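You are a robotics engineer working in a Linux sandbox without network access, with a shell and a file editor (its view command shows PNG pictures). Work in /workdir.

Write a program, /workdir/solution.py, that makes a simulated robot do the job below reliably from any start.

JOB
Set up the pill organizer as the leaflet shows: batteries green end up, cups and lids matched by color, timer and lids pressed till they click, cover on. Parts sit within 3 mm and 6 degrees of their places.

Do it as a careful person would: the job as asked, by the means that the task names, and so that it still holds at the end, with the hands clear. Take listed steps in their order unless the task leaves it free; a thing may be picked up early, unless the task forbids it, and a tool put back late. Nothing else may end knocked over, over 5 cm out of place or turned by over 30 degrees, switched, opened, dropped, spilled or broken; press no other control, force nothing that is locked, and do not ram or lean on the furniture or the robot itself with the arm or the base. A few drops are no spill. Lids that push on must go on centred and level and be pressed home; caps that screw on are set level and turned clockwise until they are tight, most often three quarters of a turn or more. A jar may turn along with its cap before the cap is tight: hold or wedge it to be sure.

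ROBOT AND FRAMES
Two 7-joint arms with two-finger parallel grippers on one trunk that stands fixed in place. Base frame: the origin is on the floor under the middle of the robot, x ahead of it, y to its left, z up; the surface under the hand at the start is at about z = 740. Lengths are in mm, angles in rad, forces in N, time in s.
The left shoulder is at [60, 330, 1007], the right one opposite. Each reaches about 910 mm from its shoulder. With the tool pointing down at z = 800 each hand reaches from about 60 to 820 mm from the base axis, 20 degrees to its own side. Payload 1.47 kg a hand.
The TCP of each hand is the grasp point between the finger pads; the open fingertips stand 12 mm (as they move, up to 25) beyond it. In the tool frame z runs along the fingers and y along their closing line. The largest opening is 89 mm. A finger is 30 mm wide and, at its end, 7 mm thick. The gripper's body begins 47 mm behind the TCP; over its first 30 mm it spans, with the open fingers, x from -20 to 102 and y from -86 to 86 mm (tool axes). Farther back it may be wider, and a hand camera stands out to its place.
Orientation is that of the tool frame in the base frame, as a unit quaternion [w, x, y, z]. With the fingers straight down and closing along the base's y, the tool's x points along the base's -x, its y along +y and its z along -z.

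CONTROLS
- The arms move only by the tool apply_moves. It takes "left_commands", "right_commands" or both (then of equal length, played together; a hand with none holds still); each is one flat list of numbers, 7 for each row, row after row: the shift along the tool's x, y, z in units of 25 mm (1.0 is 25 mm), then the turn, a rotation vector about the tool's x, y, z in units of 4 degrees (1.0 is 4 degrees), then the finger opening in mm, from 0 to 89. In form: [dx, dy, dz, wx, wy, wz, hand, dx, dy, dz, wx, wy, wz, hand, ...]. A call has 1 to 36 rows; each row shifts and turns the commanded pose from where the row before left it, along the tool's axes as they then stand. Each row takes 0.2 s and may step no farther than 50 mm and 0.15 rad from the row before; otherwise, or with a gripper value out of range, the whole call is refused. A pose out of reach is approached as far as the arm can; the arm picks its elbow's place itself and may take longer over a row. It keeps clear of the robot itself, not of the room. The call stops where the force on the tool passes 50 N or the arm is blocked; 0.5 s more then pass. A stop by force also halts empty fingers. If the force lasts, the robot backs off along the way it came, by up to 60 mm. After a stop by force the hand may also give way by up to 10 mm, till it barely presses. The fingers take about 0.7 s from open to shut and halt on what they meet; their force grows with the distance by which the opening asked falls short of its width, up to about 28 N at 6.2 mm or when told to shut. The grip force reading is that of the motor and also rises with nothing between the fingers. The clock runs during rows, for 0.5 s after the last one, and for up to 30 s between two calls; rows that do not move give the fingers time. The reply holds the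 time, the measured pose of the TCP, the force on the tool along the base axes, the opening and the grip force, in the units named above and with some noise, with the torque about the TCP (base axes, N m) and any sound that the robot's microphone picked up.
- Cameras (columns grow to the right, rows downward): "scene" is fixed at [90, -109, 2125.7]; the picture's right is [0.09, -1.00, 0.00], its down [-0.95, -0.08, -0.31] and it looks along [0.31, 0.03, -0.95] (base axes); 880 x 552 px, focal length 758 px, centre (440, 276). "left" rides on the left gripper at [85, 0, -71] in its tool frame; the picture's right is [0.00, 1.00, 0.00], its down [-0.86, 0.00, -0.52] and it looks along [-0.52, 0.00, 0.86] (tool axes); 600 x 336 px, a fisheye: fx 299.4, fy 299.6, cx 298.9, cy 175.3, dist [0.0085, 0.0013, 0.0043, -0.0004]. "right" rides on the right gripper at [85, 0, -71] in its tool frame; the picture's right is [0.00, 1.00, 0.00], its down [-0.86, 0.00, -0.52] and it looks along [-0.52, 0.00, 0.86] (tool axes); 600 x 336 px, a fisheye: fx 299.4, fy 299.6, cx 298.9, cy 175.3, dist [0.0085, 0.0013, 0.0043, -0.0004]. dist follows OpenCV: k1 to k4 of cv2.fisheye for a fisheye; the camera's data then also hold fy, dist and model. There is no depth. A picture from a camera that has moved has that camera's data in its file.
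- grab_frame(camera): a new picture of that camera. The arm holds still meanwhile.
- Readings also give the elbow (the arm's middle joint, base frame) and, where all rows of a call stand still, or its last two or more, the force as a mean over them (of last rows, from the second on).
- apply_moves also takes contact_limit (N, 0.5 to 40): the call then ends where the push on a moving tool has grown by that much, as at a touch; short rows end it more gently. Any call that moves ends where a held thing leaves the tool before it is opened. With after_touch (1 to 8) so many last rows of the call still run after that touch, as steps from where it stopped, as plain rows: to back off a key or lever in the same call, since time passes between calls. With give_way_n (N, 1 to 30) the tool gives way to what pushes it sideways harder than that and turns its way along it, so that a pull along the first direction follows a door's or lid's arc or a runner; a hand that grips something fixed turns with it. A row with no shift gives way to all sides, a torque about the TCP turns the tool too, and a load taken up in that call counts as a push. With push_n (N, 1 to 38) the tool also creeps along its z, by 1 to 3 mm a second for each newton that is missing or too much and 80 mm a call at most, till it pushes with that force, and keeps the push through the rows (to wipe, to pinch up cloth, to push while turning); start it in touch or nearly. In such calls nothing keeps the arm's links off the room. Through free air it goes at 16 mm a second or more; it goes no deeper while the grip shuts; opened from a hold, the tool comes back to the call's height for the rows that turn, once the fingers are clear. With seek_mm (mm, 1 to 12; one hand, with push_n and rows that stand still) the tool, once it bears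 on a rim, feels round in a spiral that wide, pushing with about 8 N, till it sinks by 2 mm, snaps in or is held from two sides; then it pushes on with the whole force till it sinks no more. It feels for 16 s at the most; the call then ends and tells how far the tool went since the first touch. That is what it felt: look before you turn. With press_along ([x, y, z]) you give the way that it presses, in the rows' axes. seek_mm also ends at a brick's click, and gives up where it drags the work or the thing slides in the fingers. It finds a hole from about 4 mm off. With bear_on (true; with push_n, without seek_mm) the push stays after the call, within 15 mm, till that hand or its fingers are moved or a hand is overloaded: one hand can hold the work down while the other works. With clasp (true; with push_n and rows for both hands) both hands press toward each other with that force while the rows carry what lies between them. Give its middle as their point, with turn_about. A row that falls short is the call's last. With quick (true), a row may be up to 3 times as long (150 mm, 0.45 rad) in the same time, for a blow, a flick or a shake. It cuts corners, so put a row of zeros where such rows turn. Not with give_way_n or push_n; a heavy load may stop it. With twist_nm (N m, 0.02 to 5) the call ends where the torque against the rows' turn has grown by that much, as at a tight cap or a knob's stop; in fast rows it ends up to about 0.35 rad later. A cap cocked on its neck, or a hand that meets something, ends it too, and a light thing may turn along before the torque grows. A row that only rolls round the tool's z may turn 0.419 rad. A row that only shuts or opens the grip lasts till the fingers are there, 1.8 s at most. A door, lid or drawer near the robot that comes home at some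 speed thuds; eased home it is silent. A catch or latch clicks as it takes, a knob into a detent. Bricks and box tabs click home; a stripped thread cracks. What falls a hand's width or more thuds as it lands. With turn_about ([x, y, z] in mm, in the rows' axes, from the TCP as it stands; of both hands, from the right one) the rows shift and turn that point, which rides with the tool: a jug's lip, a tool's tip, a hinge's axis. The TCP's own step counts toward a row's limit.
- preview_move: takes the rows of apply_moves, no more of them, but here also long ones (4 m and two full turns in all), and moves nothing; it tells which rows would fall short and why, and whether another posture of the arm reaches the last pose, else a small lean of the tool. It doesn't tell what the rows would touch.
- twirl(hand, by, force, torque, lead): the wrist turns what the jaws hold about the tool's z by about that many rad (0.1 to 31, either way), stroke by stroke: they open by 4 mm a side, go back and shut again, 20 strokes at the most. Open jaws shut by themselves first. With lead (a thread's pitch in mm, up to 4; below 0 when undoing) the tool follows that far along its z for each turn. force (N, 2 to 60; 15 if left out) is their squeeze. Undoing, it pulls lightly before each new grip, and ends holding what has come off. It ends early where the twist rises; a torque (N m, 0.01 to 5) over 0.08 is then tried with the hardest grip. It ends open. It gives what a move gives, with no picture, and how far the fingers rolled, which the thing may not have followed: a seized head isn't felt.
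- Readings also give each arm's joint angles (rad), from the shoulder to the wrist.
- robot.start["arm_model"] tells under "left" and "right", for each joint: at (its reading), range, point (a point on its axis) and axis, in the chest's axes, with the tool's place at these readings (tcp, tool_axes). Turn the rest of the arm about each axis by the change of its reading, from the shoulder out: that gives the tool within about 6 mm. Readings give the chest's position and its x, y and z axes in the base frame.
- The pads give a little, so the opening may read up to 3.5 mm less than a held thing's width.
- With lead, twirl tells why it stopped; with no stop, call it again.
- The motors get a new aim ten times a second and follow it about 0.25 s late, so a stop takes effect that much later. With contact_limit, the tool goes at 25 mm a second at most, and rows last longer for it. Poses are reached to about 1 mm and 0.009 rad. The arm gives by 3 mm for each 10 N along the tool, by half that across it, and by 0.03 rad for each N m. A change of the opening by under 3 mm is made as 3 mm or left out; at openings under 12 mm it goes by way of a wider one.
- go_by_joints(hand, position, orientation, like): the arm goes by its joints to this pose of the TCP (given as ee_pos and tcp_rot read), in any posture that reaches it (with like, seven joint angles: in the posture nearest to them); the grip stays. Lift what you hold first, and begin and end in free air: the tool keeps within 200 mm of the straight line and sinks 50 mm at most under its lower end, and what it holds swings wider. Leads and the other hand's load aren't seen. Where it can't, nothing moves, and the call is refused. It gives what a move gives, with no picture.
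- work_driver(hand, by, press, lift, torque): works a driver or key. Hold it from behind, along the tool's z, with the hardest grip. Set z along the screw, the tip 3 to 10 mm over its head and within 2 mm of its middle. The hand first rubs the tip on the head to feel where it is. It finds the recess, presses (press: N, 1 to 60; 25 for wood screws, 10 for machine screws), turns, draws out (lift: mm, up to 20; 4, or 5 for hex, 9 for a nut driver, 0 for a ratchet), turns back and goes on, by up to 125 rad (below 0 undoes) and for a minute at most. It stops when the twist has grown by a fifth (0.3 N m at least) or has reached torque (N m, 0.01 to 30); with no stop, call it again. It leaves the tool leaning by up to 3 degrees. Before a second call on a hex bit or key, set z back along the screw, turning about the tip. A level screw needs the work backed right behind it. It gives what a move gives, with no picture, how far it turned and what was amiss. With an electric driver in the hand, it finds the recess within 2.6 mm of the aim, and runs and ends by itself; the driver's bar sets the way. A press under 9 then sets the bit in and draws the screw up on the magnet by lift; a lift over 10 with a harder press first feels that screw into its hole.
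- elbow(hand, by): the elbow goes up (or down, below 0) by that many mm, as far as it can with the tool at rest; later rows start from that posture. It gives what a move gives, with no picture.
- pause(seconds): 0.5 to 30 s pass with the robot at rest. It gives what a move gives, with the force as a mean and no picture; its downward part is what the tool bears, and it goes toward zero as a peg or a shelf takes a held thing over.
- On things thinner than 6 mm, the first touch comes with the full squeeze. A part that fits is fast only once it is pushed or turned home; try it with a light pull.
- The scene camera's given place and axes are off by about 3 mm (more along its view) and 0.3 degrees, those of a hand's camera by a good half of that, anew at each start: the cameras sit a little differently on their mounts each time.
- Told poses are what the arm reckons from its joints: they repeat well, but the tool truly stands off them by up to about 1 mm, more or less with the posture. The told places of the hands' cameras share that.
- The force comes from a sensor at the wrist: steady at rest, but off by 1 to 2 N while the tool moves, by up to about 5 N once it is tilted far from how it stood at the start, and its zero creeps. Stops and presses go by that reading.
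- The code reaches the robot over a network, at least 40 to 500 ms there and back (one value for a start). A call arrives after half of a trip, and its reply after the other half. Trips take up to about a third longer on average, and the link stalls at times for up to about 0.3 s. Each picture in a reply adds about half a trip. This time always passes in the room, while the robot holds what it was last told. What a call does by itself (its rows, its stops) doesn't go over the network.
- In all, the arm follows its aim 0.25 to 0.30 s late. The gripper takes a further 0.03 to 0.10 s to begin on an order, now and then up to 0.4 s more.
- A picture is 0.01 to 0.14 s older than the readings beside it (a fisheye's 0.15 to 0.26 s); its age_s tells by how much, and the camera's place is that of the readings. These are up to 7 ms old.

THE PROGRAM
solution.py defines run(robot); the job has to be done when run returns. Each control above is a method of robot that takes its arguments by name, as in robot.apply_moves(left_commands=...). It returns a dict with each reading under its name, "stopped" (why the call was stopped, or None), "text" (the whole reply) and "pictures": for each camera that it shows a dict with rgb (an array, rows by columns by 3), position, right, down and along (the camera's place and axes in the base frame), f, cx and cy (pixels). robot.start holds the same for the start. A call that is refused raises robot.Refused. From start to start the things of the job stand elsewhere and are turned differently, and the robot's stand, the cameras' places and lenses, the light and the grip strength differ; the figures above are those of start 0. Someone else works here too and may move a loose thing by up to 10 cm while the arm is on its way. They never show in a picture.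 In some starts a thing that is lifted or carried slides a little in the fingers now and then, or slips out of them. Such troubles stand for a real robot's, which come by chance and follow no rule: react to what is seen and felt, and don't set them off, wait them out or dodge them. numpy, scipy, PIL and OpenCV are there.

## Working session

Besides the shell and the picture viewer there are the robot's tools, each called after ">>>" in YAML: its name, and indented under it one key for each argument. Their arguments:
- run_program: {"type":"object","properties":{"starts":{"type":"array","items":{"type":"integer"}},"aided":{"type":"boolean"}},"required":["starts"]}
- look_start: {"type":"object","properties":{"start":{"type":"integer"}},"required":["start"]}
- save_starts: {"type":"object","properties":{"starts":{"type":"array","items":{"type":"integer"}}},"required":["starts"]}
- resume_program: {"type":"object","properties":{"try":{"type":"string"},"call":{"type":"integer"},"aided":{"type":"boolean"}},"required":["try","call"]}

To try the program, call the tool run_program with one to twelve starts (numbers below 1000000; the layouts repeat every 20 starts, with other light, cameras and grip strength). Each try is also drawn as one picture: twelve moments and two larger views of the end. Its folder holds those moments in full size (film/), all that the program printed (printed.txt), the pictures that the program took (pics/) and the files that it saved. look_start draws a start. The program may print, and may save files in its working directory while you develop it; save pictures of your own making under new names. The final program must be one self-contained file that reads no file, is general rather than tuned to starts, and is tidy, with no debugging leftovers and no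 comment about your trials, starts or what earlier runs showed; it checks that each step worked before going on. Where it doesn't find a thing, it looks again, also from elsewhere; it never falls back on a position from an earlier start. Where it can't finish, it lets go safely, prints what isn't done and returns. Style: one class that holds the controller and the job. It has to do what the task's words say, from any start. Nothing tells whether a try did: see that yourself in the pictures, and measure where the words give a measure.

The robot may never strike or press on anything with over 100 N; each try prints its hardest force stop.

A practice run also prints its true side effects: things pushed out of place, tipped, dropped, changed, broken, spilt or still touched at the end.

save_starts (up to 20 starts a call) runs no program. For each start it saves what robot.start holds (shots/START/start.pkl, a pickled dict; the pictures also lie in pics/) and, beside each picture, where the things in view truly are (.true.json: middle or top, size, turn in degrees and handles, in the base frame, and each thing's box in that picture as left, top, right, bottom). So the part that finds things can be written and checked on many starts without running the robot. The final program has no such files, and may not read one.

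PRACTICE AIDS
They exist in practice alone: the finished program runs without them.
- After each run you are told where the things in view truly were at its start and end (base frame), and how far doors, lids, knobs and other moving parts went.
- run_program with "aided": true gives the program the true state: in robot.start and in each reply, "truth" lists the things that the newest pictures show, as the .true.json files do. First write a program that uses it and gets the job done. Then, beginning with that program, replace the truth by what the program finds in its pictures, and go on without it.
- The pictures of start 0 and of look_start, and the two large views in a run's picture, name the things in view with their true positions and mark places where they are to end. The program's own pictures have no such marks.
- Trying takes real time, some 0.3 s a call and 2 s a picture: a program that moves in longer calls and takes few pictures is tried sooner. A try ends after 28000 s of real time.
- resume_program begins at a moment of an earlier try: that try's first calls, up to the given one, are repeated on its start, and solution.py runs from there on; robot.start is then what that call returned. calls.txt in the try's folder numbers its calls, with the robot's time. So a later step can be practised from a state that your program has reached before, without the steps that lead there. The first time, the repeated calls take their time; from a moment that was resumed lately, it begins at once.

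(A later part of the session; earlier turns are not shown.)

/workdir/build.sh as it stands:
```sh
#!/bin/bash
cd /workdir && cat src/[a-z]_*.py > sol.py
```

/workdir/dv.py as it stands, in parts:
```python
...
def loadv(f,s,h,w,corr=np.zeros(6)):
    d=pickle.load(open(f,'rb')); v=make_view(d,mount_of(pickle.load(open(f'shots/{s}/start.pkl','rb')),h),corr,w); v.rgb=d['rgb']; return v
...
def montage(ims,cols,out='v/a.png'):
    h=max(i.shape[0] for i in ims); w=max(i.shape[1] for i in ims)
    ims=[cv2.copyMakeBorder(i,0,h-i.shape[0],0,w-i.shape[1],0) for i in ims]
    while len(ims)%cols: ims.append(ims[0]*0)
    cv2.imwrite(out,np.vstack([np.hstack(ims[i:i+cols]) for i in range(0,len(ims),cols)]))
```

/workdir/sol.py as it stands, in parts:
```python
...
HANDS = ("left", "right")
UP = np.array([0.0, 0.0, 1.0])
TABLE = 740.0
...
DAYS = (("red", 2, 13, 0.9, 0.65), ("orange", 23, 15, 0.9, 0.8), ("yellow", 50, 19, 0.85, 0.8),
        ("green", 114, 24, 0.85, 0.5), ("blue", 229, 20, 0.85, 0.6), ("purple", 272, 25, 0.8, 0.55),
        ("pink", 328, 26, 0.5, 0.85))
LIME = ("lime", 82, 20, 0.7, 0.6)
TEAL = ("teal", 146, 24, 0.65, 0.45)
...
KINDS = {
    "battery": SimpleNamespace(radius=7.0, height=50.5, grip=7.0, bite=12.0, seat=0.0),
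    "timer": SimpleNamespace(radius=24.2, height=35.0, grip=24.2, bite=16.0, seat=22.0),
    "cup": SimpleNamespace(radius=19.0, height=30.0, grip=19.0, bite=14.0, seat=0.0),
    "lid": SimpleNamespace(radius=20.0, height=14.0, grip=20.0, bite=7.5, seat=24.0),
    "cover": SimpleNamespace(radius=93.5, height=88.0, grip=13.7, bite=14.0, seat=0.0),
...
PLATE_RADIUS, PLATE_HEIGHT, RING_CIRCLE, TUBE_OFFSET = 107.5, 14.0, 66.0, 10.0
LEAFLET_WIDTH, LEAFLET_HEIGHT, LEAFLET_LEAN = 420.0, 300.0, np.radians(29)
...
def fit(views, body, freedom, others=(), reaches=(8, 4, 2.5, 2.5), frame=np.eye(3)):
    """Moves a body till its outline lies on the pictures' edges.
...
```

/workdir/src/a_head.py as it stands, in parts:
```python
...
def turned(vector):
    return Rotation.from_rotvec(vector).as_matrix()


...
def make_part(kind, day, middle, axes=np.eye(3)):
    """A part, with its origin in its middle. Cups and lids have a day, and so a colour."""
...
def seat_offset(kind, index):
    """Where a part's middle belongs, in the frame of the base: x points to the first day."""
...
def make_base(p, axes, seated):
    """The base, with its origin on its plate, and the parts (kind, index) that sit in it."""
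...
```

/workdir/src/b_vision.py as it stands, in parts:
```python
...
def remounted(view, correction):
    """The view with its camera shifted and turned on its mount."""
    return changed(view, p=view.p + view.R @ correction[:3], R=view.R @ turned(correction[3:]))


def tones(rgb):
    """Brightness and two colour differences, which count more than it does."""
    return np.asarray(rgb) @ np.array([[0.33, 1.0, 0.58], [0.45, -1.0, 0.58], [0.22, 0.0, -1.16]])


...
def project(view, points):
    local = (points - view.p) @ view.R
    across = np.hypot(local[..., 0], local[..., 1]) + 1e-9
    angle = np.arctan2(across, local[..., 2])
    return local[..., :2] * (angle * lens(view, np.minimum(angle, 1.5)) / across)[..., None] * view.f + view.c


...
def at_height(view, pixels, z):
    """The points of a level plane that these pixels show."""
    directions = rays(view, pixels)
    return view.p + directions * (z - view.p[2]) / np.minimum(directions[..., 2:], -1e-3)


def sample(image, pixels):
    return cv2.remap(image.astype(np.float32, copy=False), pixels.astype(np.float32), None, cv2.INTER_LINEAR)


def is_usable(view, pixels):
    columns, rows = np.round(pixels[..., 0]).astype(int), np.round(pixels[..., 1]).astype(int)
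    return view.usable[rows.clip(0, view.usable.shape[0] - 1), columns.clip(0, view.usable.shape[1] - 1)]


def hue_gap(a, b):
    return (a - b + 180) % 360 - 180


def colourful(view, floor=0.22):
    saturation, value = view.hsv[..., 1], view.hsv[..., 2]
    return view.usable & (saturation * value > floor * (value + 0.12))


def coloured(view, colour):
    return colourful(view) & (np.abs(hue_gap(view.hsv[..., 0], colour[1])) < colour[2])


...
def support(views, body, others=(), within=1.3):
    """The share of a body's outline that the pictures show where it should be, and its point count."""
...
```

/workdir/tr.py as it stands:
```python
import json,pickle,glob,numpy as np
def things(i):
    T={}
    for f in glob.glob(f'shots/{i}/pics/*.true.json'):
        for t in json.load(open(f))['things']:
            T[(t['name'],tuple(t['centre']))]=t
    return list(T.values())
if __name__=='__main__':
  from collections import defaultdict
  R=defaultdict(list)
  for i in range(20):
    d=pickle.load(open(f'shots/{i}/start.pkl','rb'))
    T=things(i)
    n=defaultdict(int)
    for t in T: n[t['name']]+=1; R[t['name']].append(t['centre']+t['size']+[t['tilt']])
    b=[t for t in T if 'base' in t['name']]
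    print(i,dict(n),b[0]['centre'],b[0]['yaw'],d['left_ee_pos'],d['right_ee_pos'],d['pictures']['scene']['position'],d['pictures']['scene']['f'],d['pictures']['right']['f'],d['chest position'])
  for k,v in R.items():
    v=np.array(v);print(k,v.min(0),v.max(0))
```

View /workdir/v/a.png

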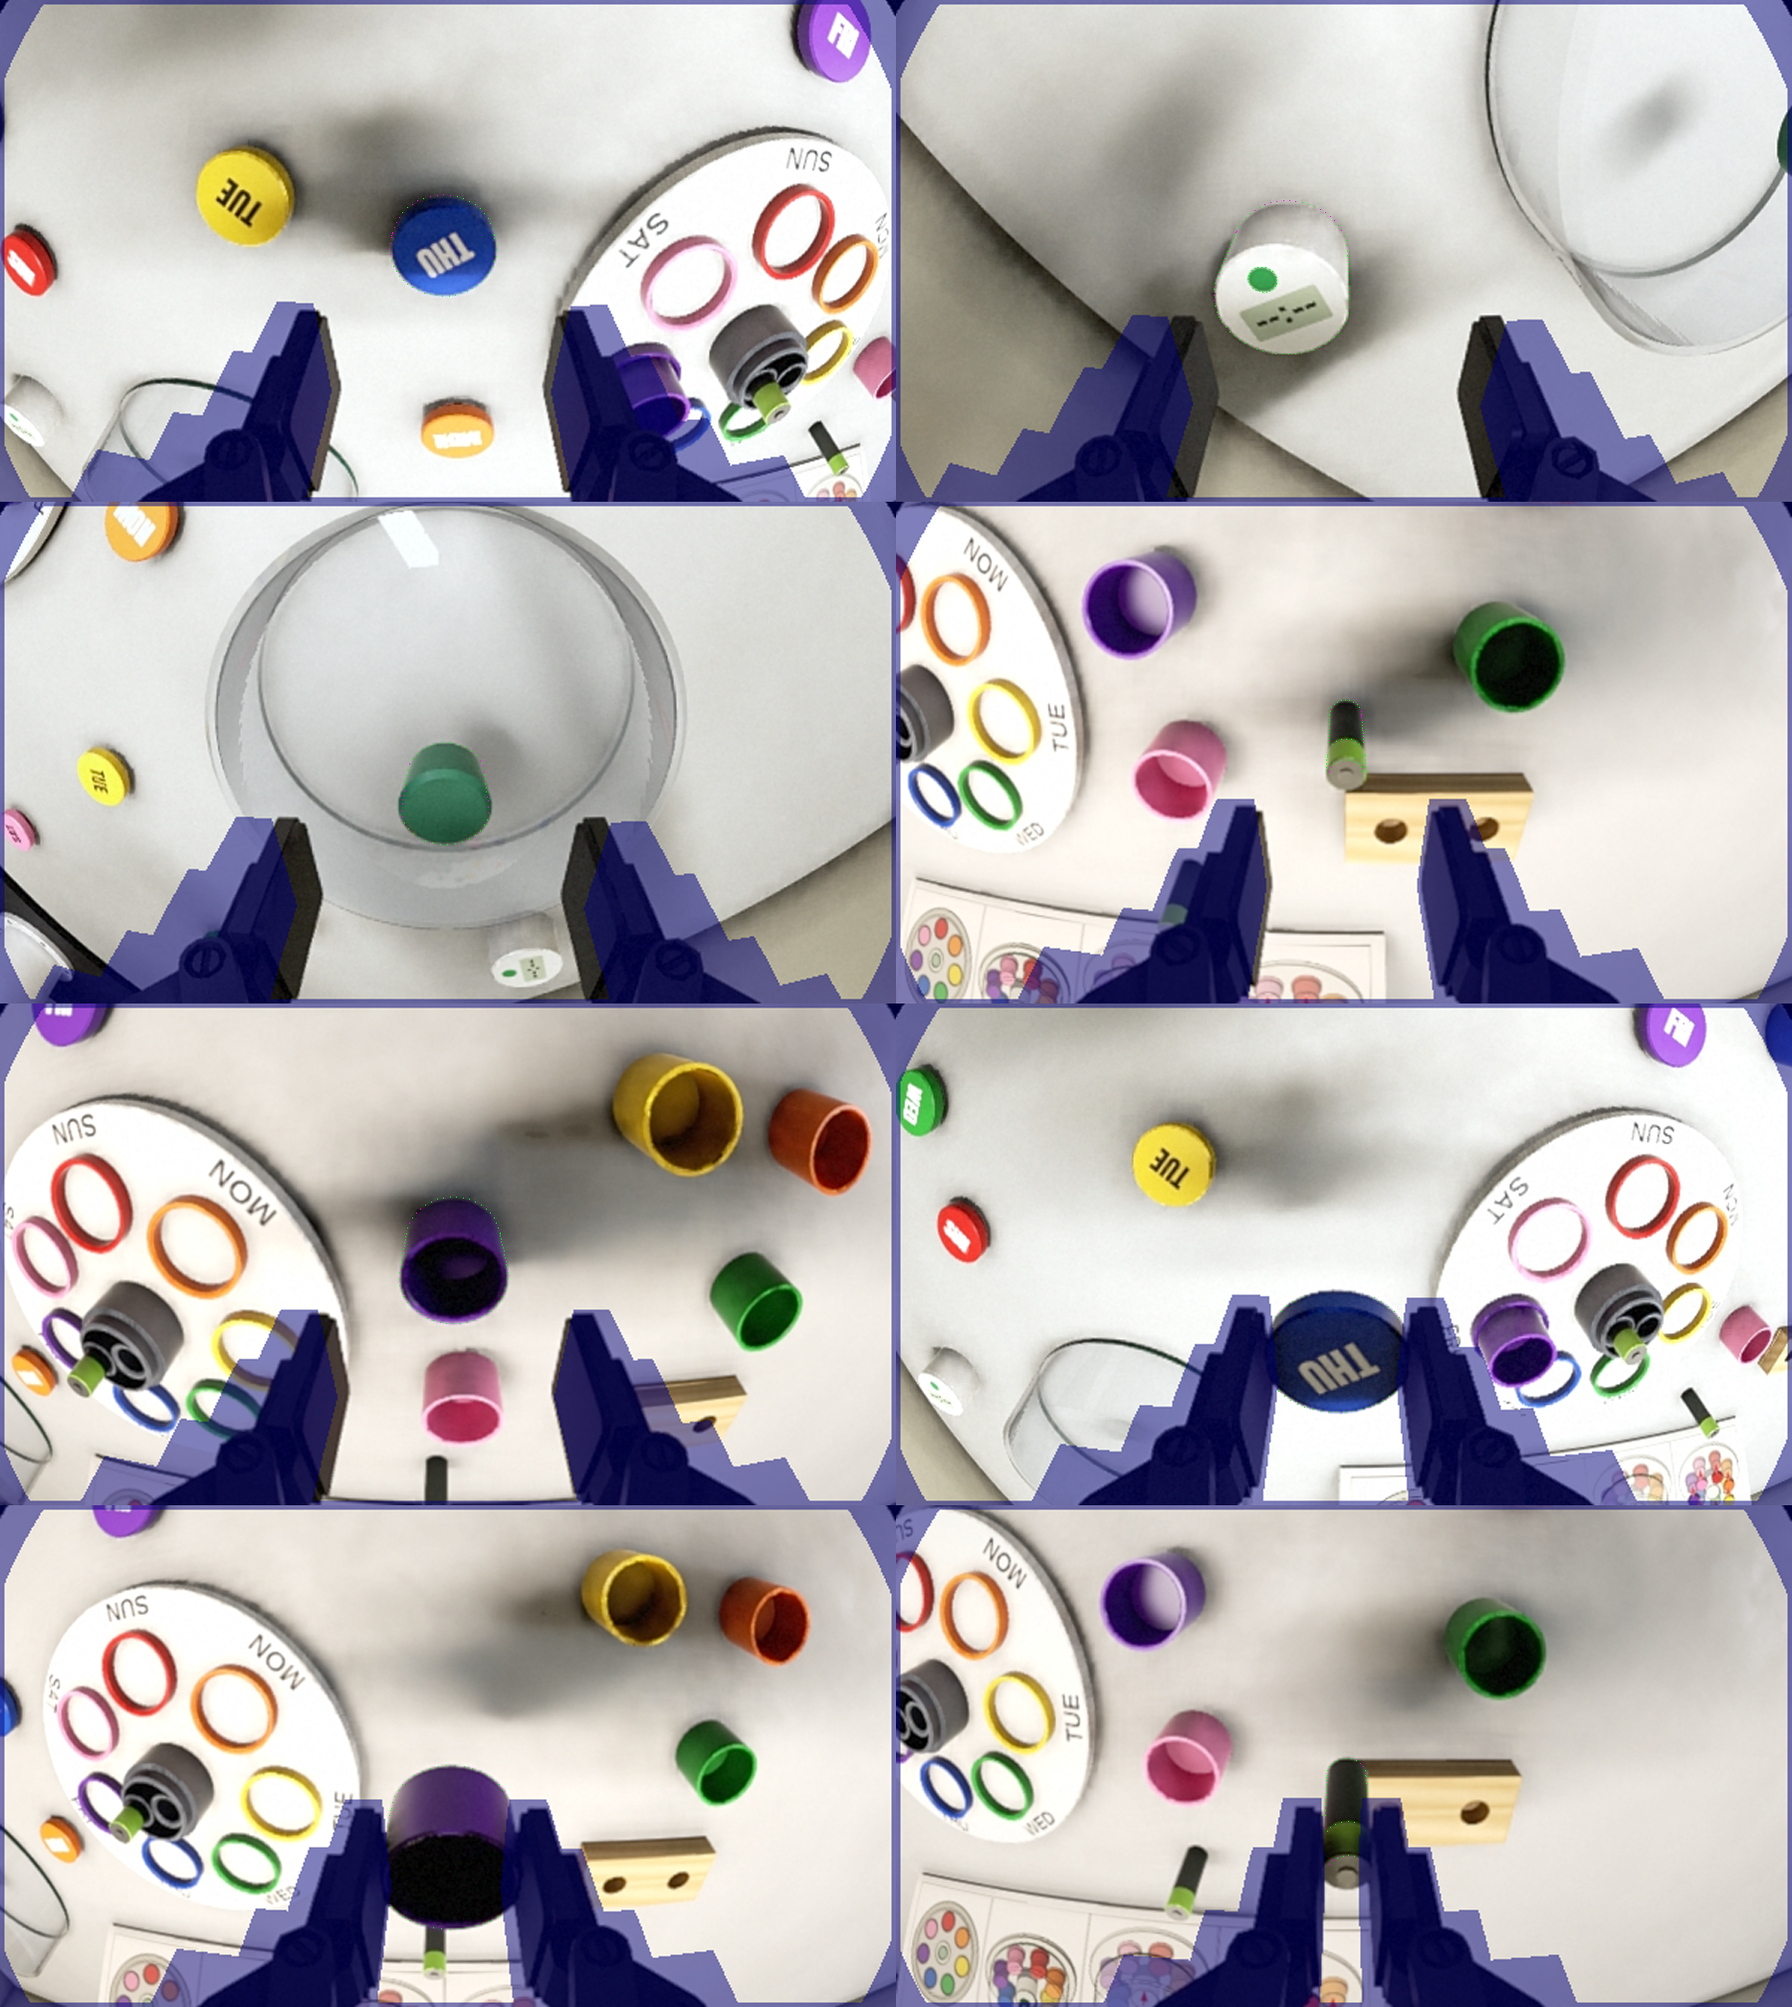

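```bash
cd /workdir && cat > src/c_find.py <<'EOF'

# ---------------------------------------------------------------------------------- finding things

def level_grid(xs, ys, z):
    return np.stack([*np.meshgrid(xs, ys, indexing="ij"), np.full((len(xs), len(ys)), z)], -1)


def mean_over_views(views, images, points):
    """The mean of what the views that see these points show there, and how many views do."""
    total = count = 0
    for view, image in zip(views, images):
        pixels = project(view, points)
        seen = is_usable(view, pixels)
        total, count = total + sample(image, pixels) * seen, count + seen
    return total / np.maximum(count, 1), count


def find_base(views, seated, others=()):
    """Looks for the circle of the seven colours and fits the base to it."""
    cell, margin = 3.0, 24
    xs, ys = np.arange(200, 950, cell), np.arange(-450, 400, cell)
    disc = cv2.GaussianBlur(cv2.circle(np.zeros((25, 25), np.float32), (12, 12), 8, 1, -1), (0, 0), 1.2)
    presence = []
    for day, colour in enumerate(DAYS):
        z = TABLE + PLATE_HEIGHT + (17 if ("cup", day) in seated else 4)
        share, _ = mean_over_views(views, [coloured(view, colour) for view in views], level_grid(xs, ys, z))
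        presence.append(np.sqrt(np.abs(cv2.filter2D(share, -1, disc / disc.sum()))))
    best = (-1, None, None)
    for yaw in np.radians(np.arange(0, 360, 3)):
        axes, score = turned(UP * yaw), 0
        for day, image in enumerate(presence):
            i, j = np.round((axes @ seat_offset("cup", day))[:2] / cell).astype(int) + margin
            score = score + np.sqrt(image[i:i + len(xs) - 2 * margin, j:j + len(ys) - 2 * margin])
        i, j = np.unravel_index(score.argmax(), score.shape)
        if score[i, j] > best[0]:
            best = (score[i, j], np.array([xs[i + margin], ys[j + margin], TABLE + PLATE_HEIGHT]), axes)
    return fit(views, make_base(best[1], best[2], seated), (8, 8, 0, 0, 0, 0.1), others, (10, 6, 4, 3))


def find_leaflet(views, base):
    """Sweeps a leaning plane till the views agree on its print; gives the faces of the space it takes."""
    textures = []
    for view in views:
        grey = view.tones[..., 0]
        textures.append(np.clip(cv2.GaussianBlur(grey, (0, 0), 1.8) - cv2.GaussianBlur(grey, (0, 0), 5), -0.1, 0.1))
    feet, sideways, upward = np.arange(110, 380, 4.0), np.arange(-330, 330, 5.0), np.arange(15, 150, 8.0)
    best = (-np.inf,)
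    for yaw in np.radians(np.arange(-15, 15.1, 1.5)):
        back, along, _ = turned(UP * yaw).T
        slope = back * np.sin(LEAFLET_LEAN) + UP * np.cos(LEAFLET_LEAN)
        sheet = (sideways[:, None, None] * along + upward[:, None] * slope).reshape(-1, 3)
        points = (base.p - UP * PLATE_HEIGHT + feet[:, None, None] * back + sheet).astype(np.float32)
        layers = []
        for view, texture in zip(views, textures):
            pixels = project(view, points)
            layers.append(sample(texture, pixels) * is_usable(view, pixels))
        agreement = (sum(layers) ** 2 - sum(layer ** 2 for layer in layers)).sum(1)
        if agreement.max() > best[0]:
            best = (agreement.max(), base.p - UP * PLATE_HEIGHT + feet[agreement.argmax()] * back, back, along,
                    points[agreement.argmax()].reshape(len(sideways), -1, 3))
    _, foot, back, along, points = best
    busy, count = mean_over_views(views, [np.abs(texture) for texture in textures], points)
    busy = np.where((count > 0).sum(1) > 3, np.minimum(busy.sum(1) / np.maximum((count > 0).sum(1), 1), 0.02), 0.01)
    window = int(LEAFLET_WIDTH / 5)
    foot = foot + along * sideways[np.convolve(busy, np.ones(window), "valid").argmax() + window // 2]
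    front = UP * np.sin(LEAFLET_LEAN) - back * np.cos(LEAFLET_LEAN)
    half = LEAFLET_WIDTH / 2 + 8
    return [(front, foot), (along, foot + half * along), (-along, foot - half * along),
            (back, foot + 200 * back), (UP, foot + LEAFLET_HEIGHT * np.cos(LEAFLET_LEAN) * UP)]


def find_wall(views, base):
    """The wall that stands along the table's right edge, as the face of the space behind it."""
    xs, ys = np.arange(380, 900, 8.0), np.arange(base.p[1] - 800, base.p[1] - 400, 2.0)
    tone, count = zip(*(mean_over_views(views, [view.tones[..., k] for view in views], level_grid(xs, ys, TABLE))
                        for k in range(3)))
    tone, seen = np.stack(tone, -1), (count[0][:, 4:] > 0) & (count[0][:, 4:] == count[0][:, :-4])
    change = np.minimum(np.linalg.norm(tone[:, 4:] - tone[:, :-4], axis=2), 0.15) * seen
    return [(np.array([0.0, 1.0, 0.0]), np.array([0.0, ys[2 + change.sum(0).argmax()], 0.0]))]


def outside(faces, points):
    """About how far points are from the convex space that these faces bound; below 0 inside it."""
    return np.max([(points - point) @ normal for normal, point in faces], 0)


def blobs(view, mask, z):
    """The patches of a mask, each with its middle on a level plane, its pixels and its area face on."""
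    count, labels, stats, middles = cv2.connectedComponentsWithStats(mask.astype(np.uint8))
    for number in np.flatnonzero(stats[1:, cv2.CC_STAT_AREA] >= 12) + 1:
        place = at_height(view, middles[number], z)
        scale = np.linalg.norm(place - view.p) / view.f[0]
        yield place, np.argwhere(labels == number)[:, ::-1], stats[number, cv2.CC_STAT_AREA] * scale ** 2


def guesses(view):
    """The parts that the coloured patches of a picture might be."""
    for day, colour in enumerate(DAYS):
        for kind, z in (("cup", TABLE + 15), ("lid", TABLE + 10)):
            for place, _, area in blobs(view, coloured(view, colour), z):
                if 250 < area < 2800:
                    yield [make_part(kind, day, (*place[:2], TABLE + KINDS[kind].height / 2))]
    for place, _, area in blobs(view, coloured(view, LIME), TABLE + 43):
        if 30 < area < 450:
            yield [make_part("battery", None, (*place[:2], TABLE + 25.2))]
    for place, _, area in blobs(view, coloured(view, TEAL), TABLE + 79):
        if 250 < area < 1400:
            yield [make_part("cover", None, (*place[:2], TABLE + 44))]
    for place, _, area in blobs(view, coloured(view, TEAL), TABLE + 35):
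        if 25 < area < 200:
            turns = [turned(UP * yaw) for yaw in np.arange(16) * np.pi / 8]
            yield [make_part("timer", None, place - axes @ [11.7, 0, 17.5], axes) for axes in turns]


def hue_of(views, part):
    """The median hue on a part's largest piece and the share of it that is coloured."""
    _, _, radius, _, low, high = part.pieces[0, :6]
    angles = np.arange(24) * np.pi / 12
    points = [(0.8 * radius * np.cos(a), 0.8 * radius * np.sin(a), z) for a in angles for z in (low + 2, high)]
    hues, total = [], 1
    for view in views:
        pixels = project(view, part.p + np.array(points) @ part.R.T)
        columns, rows = np.round(pixels[is_usable(view, pixels)]).astype(int).T
        hues.extend(view.hsv[rows, columns, 0][colourful(view)[rows, columns]])
        total += len(rows)
    nominal = DAYS[part.day][1]
    return nominal + (np.median(hue_gap(np.array(hues), nominal)) if hues else 180), len(hues) / total


def find_parts(views, is_free):
    """The loose parts on the table that the views agree on, the clearest first."""
    tried, found = [], []
    for options in itertools.chain.from_iterable(guesses(view) for view in views):
        part = options[0]
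        if not is_free(part.p) or any(old.kind == part.kind and np.linalg.norm(old.p - part.p) < 5 for old in tried):
            continue
        tried.append(part)
        if len(options) > 1:
            part = max(options, key=lambda option: support(views, option, within=3)[0])
        part = fit(views, part, (6, 6, 0, 0, 0, 0.5 * (part.kind == "timer")), reaches=(7, 3.5))
        tried.append(part)
        if part.score > 0.3 and is_free(part.p):
            found.append(part)
    parts = []
    for part in sorted(found, key=lambda part: -part.score * (part.count / (part.count + 40))):
        if all(np.linalg.norm((part.p - other.p)[:2]) > 0.7 * (KINDS[part.kind].radius + KINDS[other.kind].radius)
               for other in parts):
            parts.append(part)
    return parts

EOF
./build.sh; cat > t2.py <<'EOF'
from dv import *
from tr import things
import sys
def sv(s): return [loadv(f'runs/007_start{s}/s_{h}{k}.pkl',s,h,3) for h in HANDS for k in range(3)]
if __name__=='__main__':
  for s in map(int,sys.argv[1:]):
    vs=sv(s); T=things(s)
    t=time.time(); b=find_base(vs,[]); t1=time.time(); L=find_leaflet(vs,b); t2=time.time(); W=find_wall(vs,b)
    free=lambda p: 230<p[0]<980 and p[1]<650 and outside(L,p)>0 and outside(W,p)>0 and np.linalg.norm((p-b.p)[:2])>110
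    P=find_parts(vs,free); t3=time.time()
    tb=[t for t in T if 'base' in t['name']][0]
    print(s,'base',b.p-tb['centre'],'%.2f'%b.score,'leaf',L[0][1]-b.p,'%.1f'%np.degrees(np.arctan2(L[3][0][1],L[3][0][0])),'wall %.0f'%(W[0][1][1]-b.p[1]),'t %.1f %.1f %.1f'%(t1-t,t2-t1,t3-t2))
    out=[]
    for p in P:
        d=[np.linalg.norm((p.p-t['centre'])[:2]) for t in T if t['name'].endswith(p.kind)]+[99]
        out.append('%s%s %.2f/%d e%.0f'%(p.kind[:3],'' if p.day is None else '%d h%.0f'%(p.day,hue_of(vs,p)[0]),p.score,p.count,min(d)))
    print('   ',', '.join(sorted(out)))
    tm=[p for p in P if p.kind=='timer']
    if tm: print('    timer',tm[0].p,'to wall %.0f'%outside(W,tm[0].p))
    pickle.dump((b,L,W,P),open(f'v/world{s}.pkl','wb'))
EOF
python3 t2.py 0 2 4 5
```

```text
0 base [ 1.68 -1.19 -8.  ] 0.80 leaf [167.12  40.64 -14.  ] -1.5 wall -588 t 1.1 2.4 5.3
    bat 0.31/126 e99, bat 0.41/141 e99, bat 0.44/109 e12, bat 0.89/177 e3, bat 0.90/90 e2, cov 0.66/117 e5, cup0 h1 0.85/180 e2, cup0 h16 0.33/138 e99, cup1 h17 0.92/146 e3, cup1 h19 0.37/123 e99, cup1 h40 0.34/115 e99, cup2 h40 0.32/114 e93, cup2 h43 0.92/173 e2, cup3 h120 0.88/100 e3, cup4 h224 0.33/131 e99, cup4 h231 0.86/221 e2, cup5 h266 0.80/137 e3, cup6 h339 0.83/198 e2, lid0 h1 0.62/72 e5, lid1 h27 0.73/211 e3, lid2 h46 0.48/96 e99, lid2 h50 0.36/97 e99, lid2 h53 0.79/215 e3, lid3 h122 0.91/82 e4, lid4 h227 0.89/254 e3, lid5 h269 0.96/174 e99, lid5 h330 0.39/92 e99, lid6 h329 0.94/125 e99, tim 0.82/276 e99
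    timer [ 628.74 -510.42  757.5 ] to wall 98
2 base [ 2.51  0.01 -8.  ] 0.67 leaf [214.  80. -14.] 0.0 wall -588 t 1.1 2.3 5.5
    bat 0.72/269 e3, bat 0.91/84 e3, cov 0.50/102 e1, cup0 h2 0.93/111 e1, cup1 h13 0.31/148 e99, cup1 h18 0.76/105 e2, cup2 h42 0.35/205 e99, cup2 h44 0.75/216 e3, cup4 h231 0.69/297 e3, cup5 h273 0.75/270 e2, cup6 h344 0.71/293 e3, lid0 h2 0.87/168 e1, lid1 h33 0.85/203 e3, lid2 h64 0.77/215 e3, lid3 h110 0.72/122 e99, lid3 h119 0.78/66 e2, lid4 h228 0.71/198 e3, lid5 h273 0.77/203 e99, lid6 h334 0.70/104 e99, tim 0.88/278 e99
    timer [ 711.77 -533.69  757.5 ] to wall 134
4 base [-1.11  2.08 -8.  ] 0.93 leaf [199.24 -44.8  -14.  ] 1.5 wall -602 t 1.1 2.1 4.4
    bat 0.69/198 e3, bat 0.72/115 e2, cov 0.64/102 e1, cup0 h15 0.93/156 e2, cup0 h2 0.80/188 e2, cup1 h39 0.36/272 e87, cup1 h43 0.84/246 e3, cup3 h112 0.66/158 e1, cup4 h234 0.74/219 e2, cup5 h269 0.80/268 e2, cup6 h342 0.90/294 e2, lid0 h1 0.93/110 e1, lid1 h15 0.34/119 e99, lid1 h25 0.87/211 e3, lid2 h53 0.77/199 e3, lid3 h123 0.93/102 e1, lid4 h230 0.95/165 e3, lid5 h268 0.96/176 e67, lid6 h326 0.91/144 e99, tim 0.89/278 e99
    timer [ 678.29 -570.07  757.5 ] to wall 95
5 base [-0.04 -0.55 -8.  ] 0.83 leaf [159.54 -37.63 -14.  ] -4.5 wall -604 t 1.0 2.1 4.3
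    bat 0.80/175 e2, bat 0.81/166 e3, cov 0.83/101 e2, cup0 h17 0.64/195 e1, cup0 h2 0.94/178 e1, cup2 h43 0.93/328 e1, cup3 h115 0.79/255 e1, cup4 h232 0.97/277 e1, cup5 h267 0.85/416 e0, cup6 h341 0.65/295 e2, cup6 h347 0.44/73 e99, lid0 h1 0.89/63 e2, lid1 h35 0.79/153 e2, lid2 h49 0.71/103 e0, lid3 h121 0.93/102 e2, lid4 h228 0.86/162 e1, lid5 h268 0.79/145 e99, lid6 h311 0.81/64 e72, tim 0.84/279 e99
    timer [ 683.24 -629.69  757.5 ] to wall 133
```

```bash
cd /workdir && cat > t3.py <<'EOF'
from dv import *
from tr import things
from t2 import sv
import sys
ims=[]
for s in map(int,sys.argv[1:]):
    vs=sv(s); T=things(s)
    b=find_base(vs,[]); tb=[t for t in T if 'base' in t['name']][0]; b.p[:2]=tb['centre'][:2]
    for k in (0,3):
        c=fit(vs[k:k+3],b,[0,0,0,0,0,.02,1.5,1.5,1.5,.004,.004,.004]).correction; vs[k:k+3]=[remounted(v,c) for v in vs[k:k+3]]
    L=find_leaflet(vs,b); W=find_wall(vs,b)
    free=lambda p: 230<p[0]<980 and p[1]<650 and outside(L,p)>0 and outside(W,p)>0 and np.linalg.norm((p-b.p)[:2])>110
    P=find_parts(vs,free)
    out=[];good=[]
    for p in P:
        d=[np.linalg.norm((p.p-t['centre'])[:2]) for t in T if t['name'].endswith(p.kind)]+[99]
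        if p.score<0.75 or (min(d)>5 and p.kind not in('lid','timer')): out.append('%s%s %.2f/%d e%.0f %s'%(p.kind[:3],'' if p.day is None else '%d h%.0f f%.2f'%(p.day,*hue_of(vs,p)),p.score,p.count,min(d),np.round(p.p[:2])))
        else: good.append(p.kind[0]+p.kind[2])
    tm=[p for p in P if p.kind=='timer']
    print(s,'wall %.0f'%(W[0][1][1]-b.p[1]),'timer',tm[0].p[:2],'%.0f'%outside(W,tm[0].p),{k:good.count(k) for k in sorted(set(good))},', '.join(sorted(out)))
    pickle.dump((b,L,W,P),open(f'v/world{s}.pkl','wb'))
    g=level_grid(np.arange(1000,200,-3.),np.arange(550,-850,-3.),750.)
    im=np.stack([mean_over_views(vs,[v.rgb[...,k] for v in vs],g)[0] for k in (2,1,0)],-1).astype(np.uint8).copy()
    uv=lambda p:(int((550-p[1])/3),int((1000-p[0])/3))
    for p in P: cv2.circle(im,uv(p.p),int(KINDS[p.kind].radius/3)+2,(0,255,0) if p.score>.6 else (255,0,255),1)
    cv2.line(im,uv(L[1][1]),uv(L[2][1]),(0,0,255),1); cv2.line(im,uv([200,W[0][1][1]]),uv([1000,W[0][1][1]]),(0,0,255),1); cv2.putText(im,str(s),(5,20),0,.7,(0,0,255),2)
    ims.append(im)
montage(ims,3,'v/a%s.png'%sys.argv[1])
EOF
python3 t3.py 0 2 4 5 7 8 > v/o1.txt & python3 t3.py 10 11 14 15 16 17 > v/o2.txt; wait; cat v/o1.txt v/o2.txt; python3 -c "
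import cv2,numpy as np
cv2.imwrite('v/a.png',np.vstack([cv2.imread('v/a0.png'),cv2.imread('v/a10.png')]))"
```

```text
0 wall -592 timer [ 627.73 -512.58] 98 {'bt': 2, 'cp': 7, 'ld': 6, 'tm': 1} bat 0.40/141 e99 [937. -46.], cov 0.72/111 e3 [ 672. -331.], cup0 h1 f0.97 0.62/101 e99 [ 492. -413.], cup1 h17 f0.26 0.32/122 e99 [940. 189.], cup2 h20 f0.62 0.44/146 e99 [917.  30.], cup2 h40 f0.96 0.32/114 e91 [614. 285.], cup2 h50 f0.13 0.33/147 e99 [900. 234.], lid0 h-16 f0.59 0.49/95 e99 [924. -28.], lid0 h15 f0.41 0.43/95 e99 [944.  57.], lid2 h41 f0.46 0.41/55 e99 [975.  90.]
2 wall -588 timer [ 711.97 -532.84] 135 {'bt': 2, 'cp': 7, 'ld': 7, 'tm': 1} bat 0.31/111 e97 [510. 144.], cov 0.63/102 e1 [ 646. -381.], cup2 h42 f0.54 0.38/205 e99 [657. 182.], lid0 h8 f0.27 0.41/103 e99 [828. 217.]
4 wall -600 timer [ 679.56 -571.07] 94 {'bt': 1, 'cp': 7, 'ld': 7, 'tm': 1} bat 0.73/195 e0 [766. 113.], cov 0.72/102 e1 [ 647. -393.], cup1 h39 f0.95 0.35/270 e84 [734.  96.], lid1 h18 f0.36 0.34/119 e99 [851. 117.]
5 wall -608 timer [ 683.86 -630.13] 136 {'bt': 2, 'cp': 4, 'cv': 1, 'ld': 7, 'tm': 1} cup0 h17 f0.99 0.68/197 e0 [486. 175.], cup3 h115 f0.78 0.69/255 e1 [536. 104.], cup6 h340 f0.96 0.70/296 e1 [664.  26.], cup6 h347 f0.45 0.46/72 e99 [ 960. -422.]
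7 wall -610 timer [ 357.68 -476.36] 140 {'bt': 2, 'cp': 7, 'cv': 1, 'ld': 7, 'tm': 1} bat 0.42/97 e99 [957. 189.], cup1 h28 f0.14 0.32/125 e99 [942. 248.], cup1 h39 f0.89 0.30/114 e79 [608. 228.], cup2 h41 f0.92 0.31/111 e99 [613. 285.], cup2 h48 f0.22 0.33/90 e99 [978. -42.]
8 wall -596 timer [ 605.38 -469.19] 92 {'bt': 2, 'cp': 7, 'cv': 1, 'ld': 7, 'tm': 1} cup1 h14 f0.25 0.34/137 e99 [924. 291.], cup1 h43 f0.99 0.35/164 e92 [707. 283.]
10 wall -594 timer [ 730.36 -695.43] 64 {'bt': 2, 'cp': 7, 'cv': 1, 'ld': 6, 'tm': 1} lid1 h17 f0.43 0.43/113 e99 [863.  85.], lid6 h319 f0.57 0.62/96 e99 [ 540. -420.]
11 wall -600 timer [ 648.73 -482.66] 86 {'bt': 2, 'cp': 6, 'ld': 7, 'tm': 1} cov 0.64/121 e1 [ 681. -328.], cup6 h342 f0.95 0.68/145 e1 [642. 205.], lid0 h2 f0.43 0.39/59 e99 [968. 156.], lid0 h5 f0.63 0.33/65 e99 [ 965. -206.], lid1 h42 f0.89 0.32/106 e99 [659. 277.], lid6 h341 f0.59 0.51/65 e99 [967. 119.], lid6 h347 f0.38 0.39/71 e99 [ 959. -272.]
14 wall -612 timer [ 672.86 -497.7 ] 117 {'bt': 2, 'cp': 7, 'ld': 7, 'tm': 1} bat 0.31/86 e99 [ 972. -167.], cup1 h36 f0.80 0.31/119 e59 [607. 222.], cup1 h46 f0.21 0.35/87 e99 [ 978. -345.], cup2 h46 f0.30 0.45/127 e99 [956. -94.], cup2 h47 f0.17 0.37/110 e99 [ 956. -252.], cup2 h48 f0.27 0.48/116 e99 [954.  97.], lid0 h10 f0.37 0.42/56 e99 [964. 221.], lid1 h22 f0.20 0.37/129 e99 [780. 168.], lid2 h42 f0.99 0.34/88 e99 [612. 288.]
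15 wall -602 timer [ 617.08 -640.17] 77 {'bt': 2, 'cp': 7, 'cv': 1, 'ld': 7, 'tm': 1} cup2 h43 f0.75 0.30/243 e67 [707. 135.], cup3 h106 f0.18 0.34/74 e99 [ 967. -378.]
16 wall -602 timer [ 739.63 -700.09] 67 {'bt': 2, 'cp': 7, 'cv': 1, 'ld': 7, 'tm': 1} cup1 h43 f0.90 0.36/247 e90 [706. 136.], cup2 h43 f0.91 0.33/281 e99 [706.  83.], lid1 h25 f0.29 0.43/86 e99 [939. 140.]
17 wall -604 timer [ 562.13 -595.66] 123 {'bt': 2, 'cp': 6, 'ld': 7, 'tm': 1} cov 0.66/103 e1 [ 611. -431.], cup1 h31 f0.33 0.34/101 e99 [ 967. -136.], cup2 h48 f0.18 0.33/99 e99 [ 961. -287.], cup2 h51 f0.28 0.44/88 e99 [975.  43.], cup6 h342 f0.86 0.74/272 e1 [600.  68.], lid0 h12 f0.11 0.32/73 e99 [ 948. -184.]
```

View /workdir/v/a.png

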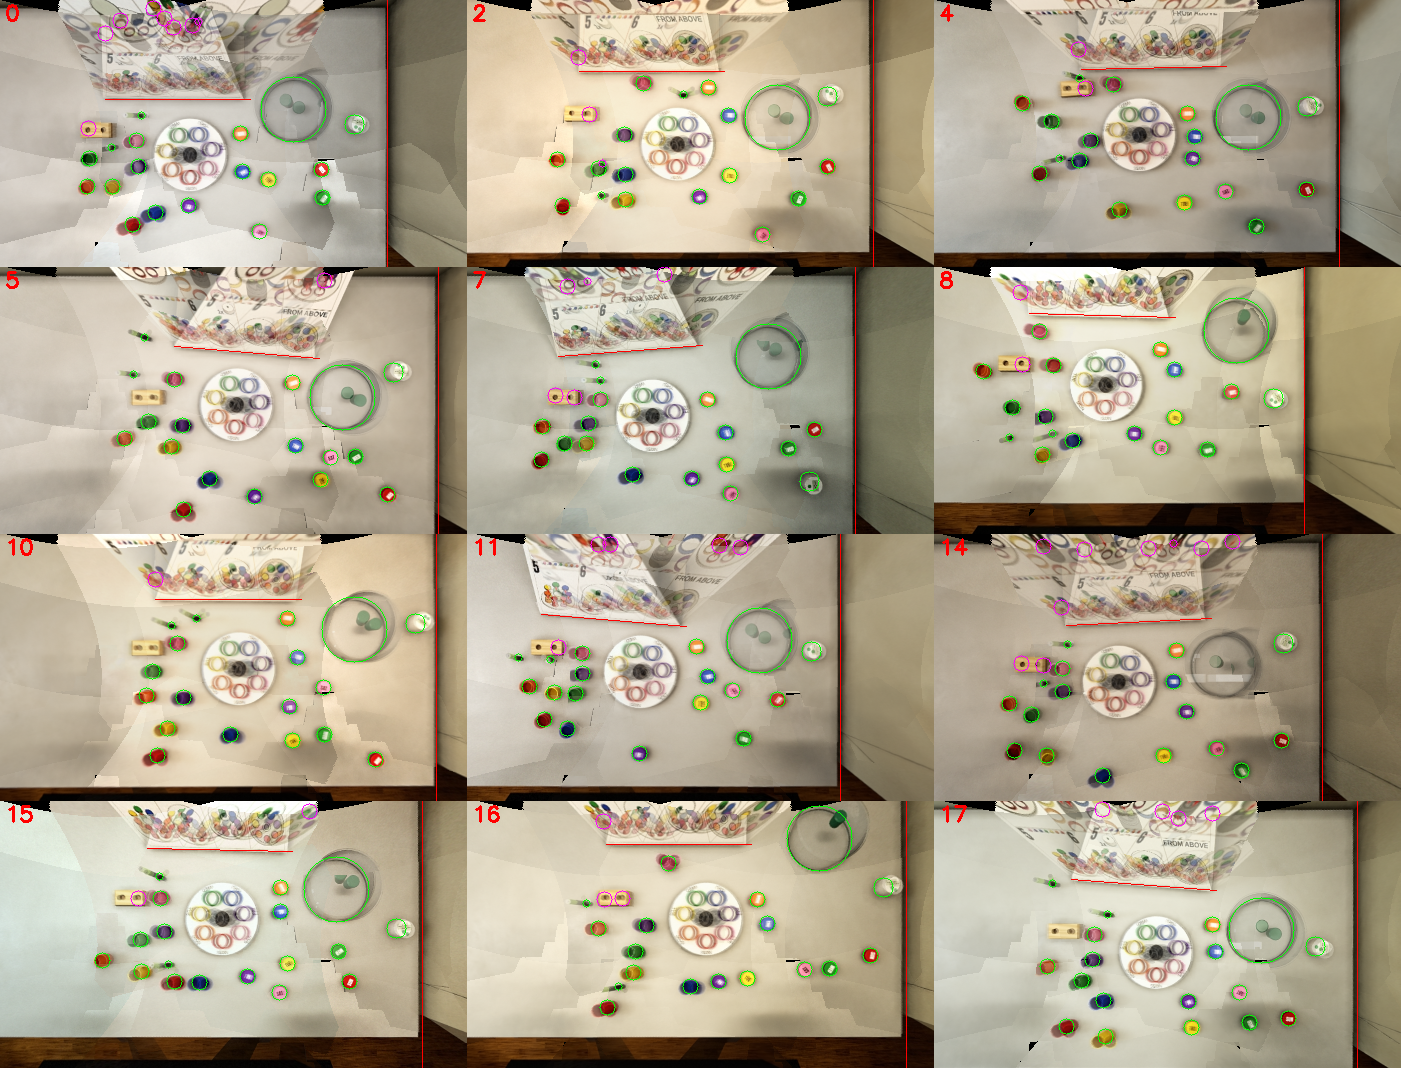

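```bash
cd /workdir && grep -n "push_n\|contact_limit" runs/004_start0/solution.py | cut -c1-260; grep -n -i -B3 -A2 "heard" runs/004_start0/printed.txt | cut -c1-330 | head -40; tail -5 runs/004_start0/calls.txt | cut -c1-200
```

```text
52:    d.go(h,[558,215,790.5-12+24.9],R,contact_limit=5)
58:    d.go(h,[*T,805],down(Y+np.pi/2),contact_limit=4,step=3); print(d.st['text']); d.pic(h,'bat_in')
68:    d.go(h,[*T,785],Rc,contact_limit=4,step=2); print(d.st['text']); d.pic(h,'cup_in')
79:    d.go(h,[*T,800],Rc,contact_limit=4,step=2); print(d.st['text']); d.pic(h,'lid_touch')
81:        raw(h,[0,0,0,0,0,0,0]*5,push_n=f)
137-pic right lid_touch real 1.7
138-raw [0 0 0 0 0 0] 5 {'push_n': 8} [554.4, -82.4, 808.9] [0.0, 0.574, 0.819, 0.0] [-1.9, -1.2, 8.3] [-0.01, 0.16, 0.0] 39.6 27.9 None 82.7 []
139-raw [0 0 0 0 0 0] 5 {'push_n': 12} [554.6, -82.4, 808.4] [0.0, 0.574, 0.819, 0.0] [-3.6, -1.2, 11.7] [-0.02, 0.21, -0.01] 39.6 28.5 None 84.3 []
140:raw [0 0 0 0 0 0] 5 {'push_n': 16} [554.3, -82.5, 807.4] [-0.002, 0.574, 0.819, -0.002] [-6.5, -1.9, 15.3] [-0.06, 0.37, 0.0] 39.6 27.5 None 86.0 ['heard: snap']
141-raw [0 0 0 0 0 0] 5 {'push_n': 20} [554.4, -82.4, 807.2] [-0.002, 0.574, 0.819, -0.001] [-7.8, -2.9, 20.8] [-0.13, 0.4, 0.0] 39.6 27.5 None 87.6 []
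142-raw [0 0 0 0 0 0] 5 {'push_n': 25} [554.8, -82.2, 806.9] [-0.001, 0.574, 0.819, -0.001] [-9.9, -3.7, 24.7] [-0.17, 0.38, 0.0] 39.6 27.6 None 89.2 []
93 107.6 s apply_moves
94 107.7 s grab_frame
95 111.0 s apply_moves
96 111.1 s grab_frame
97 111.3 s grab_frame
```

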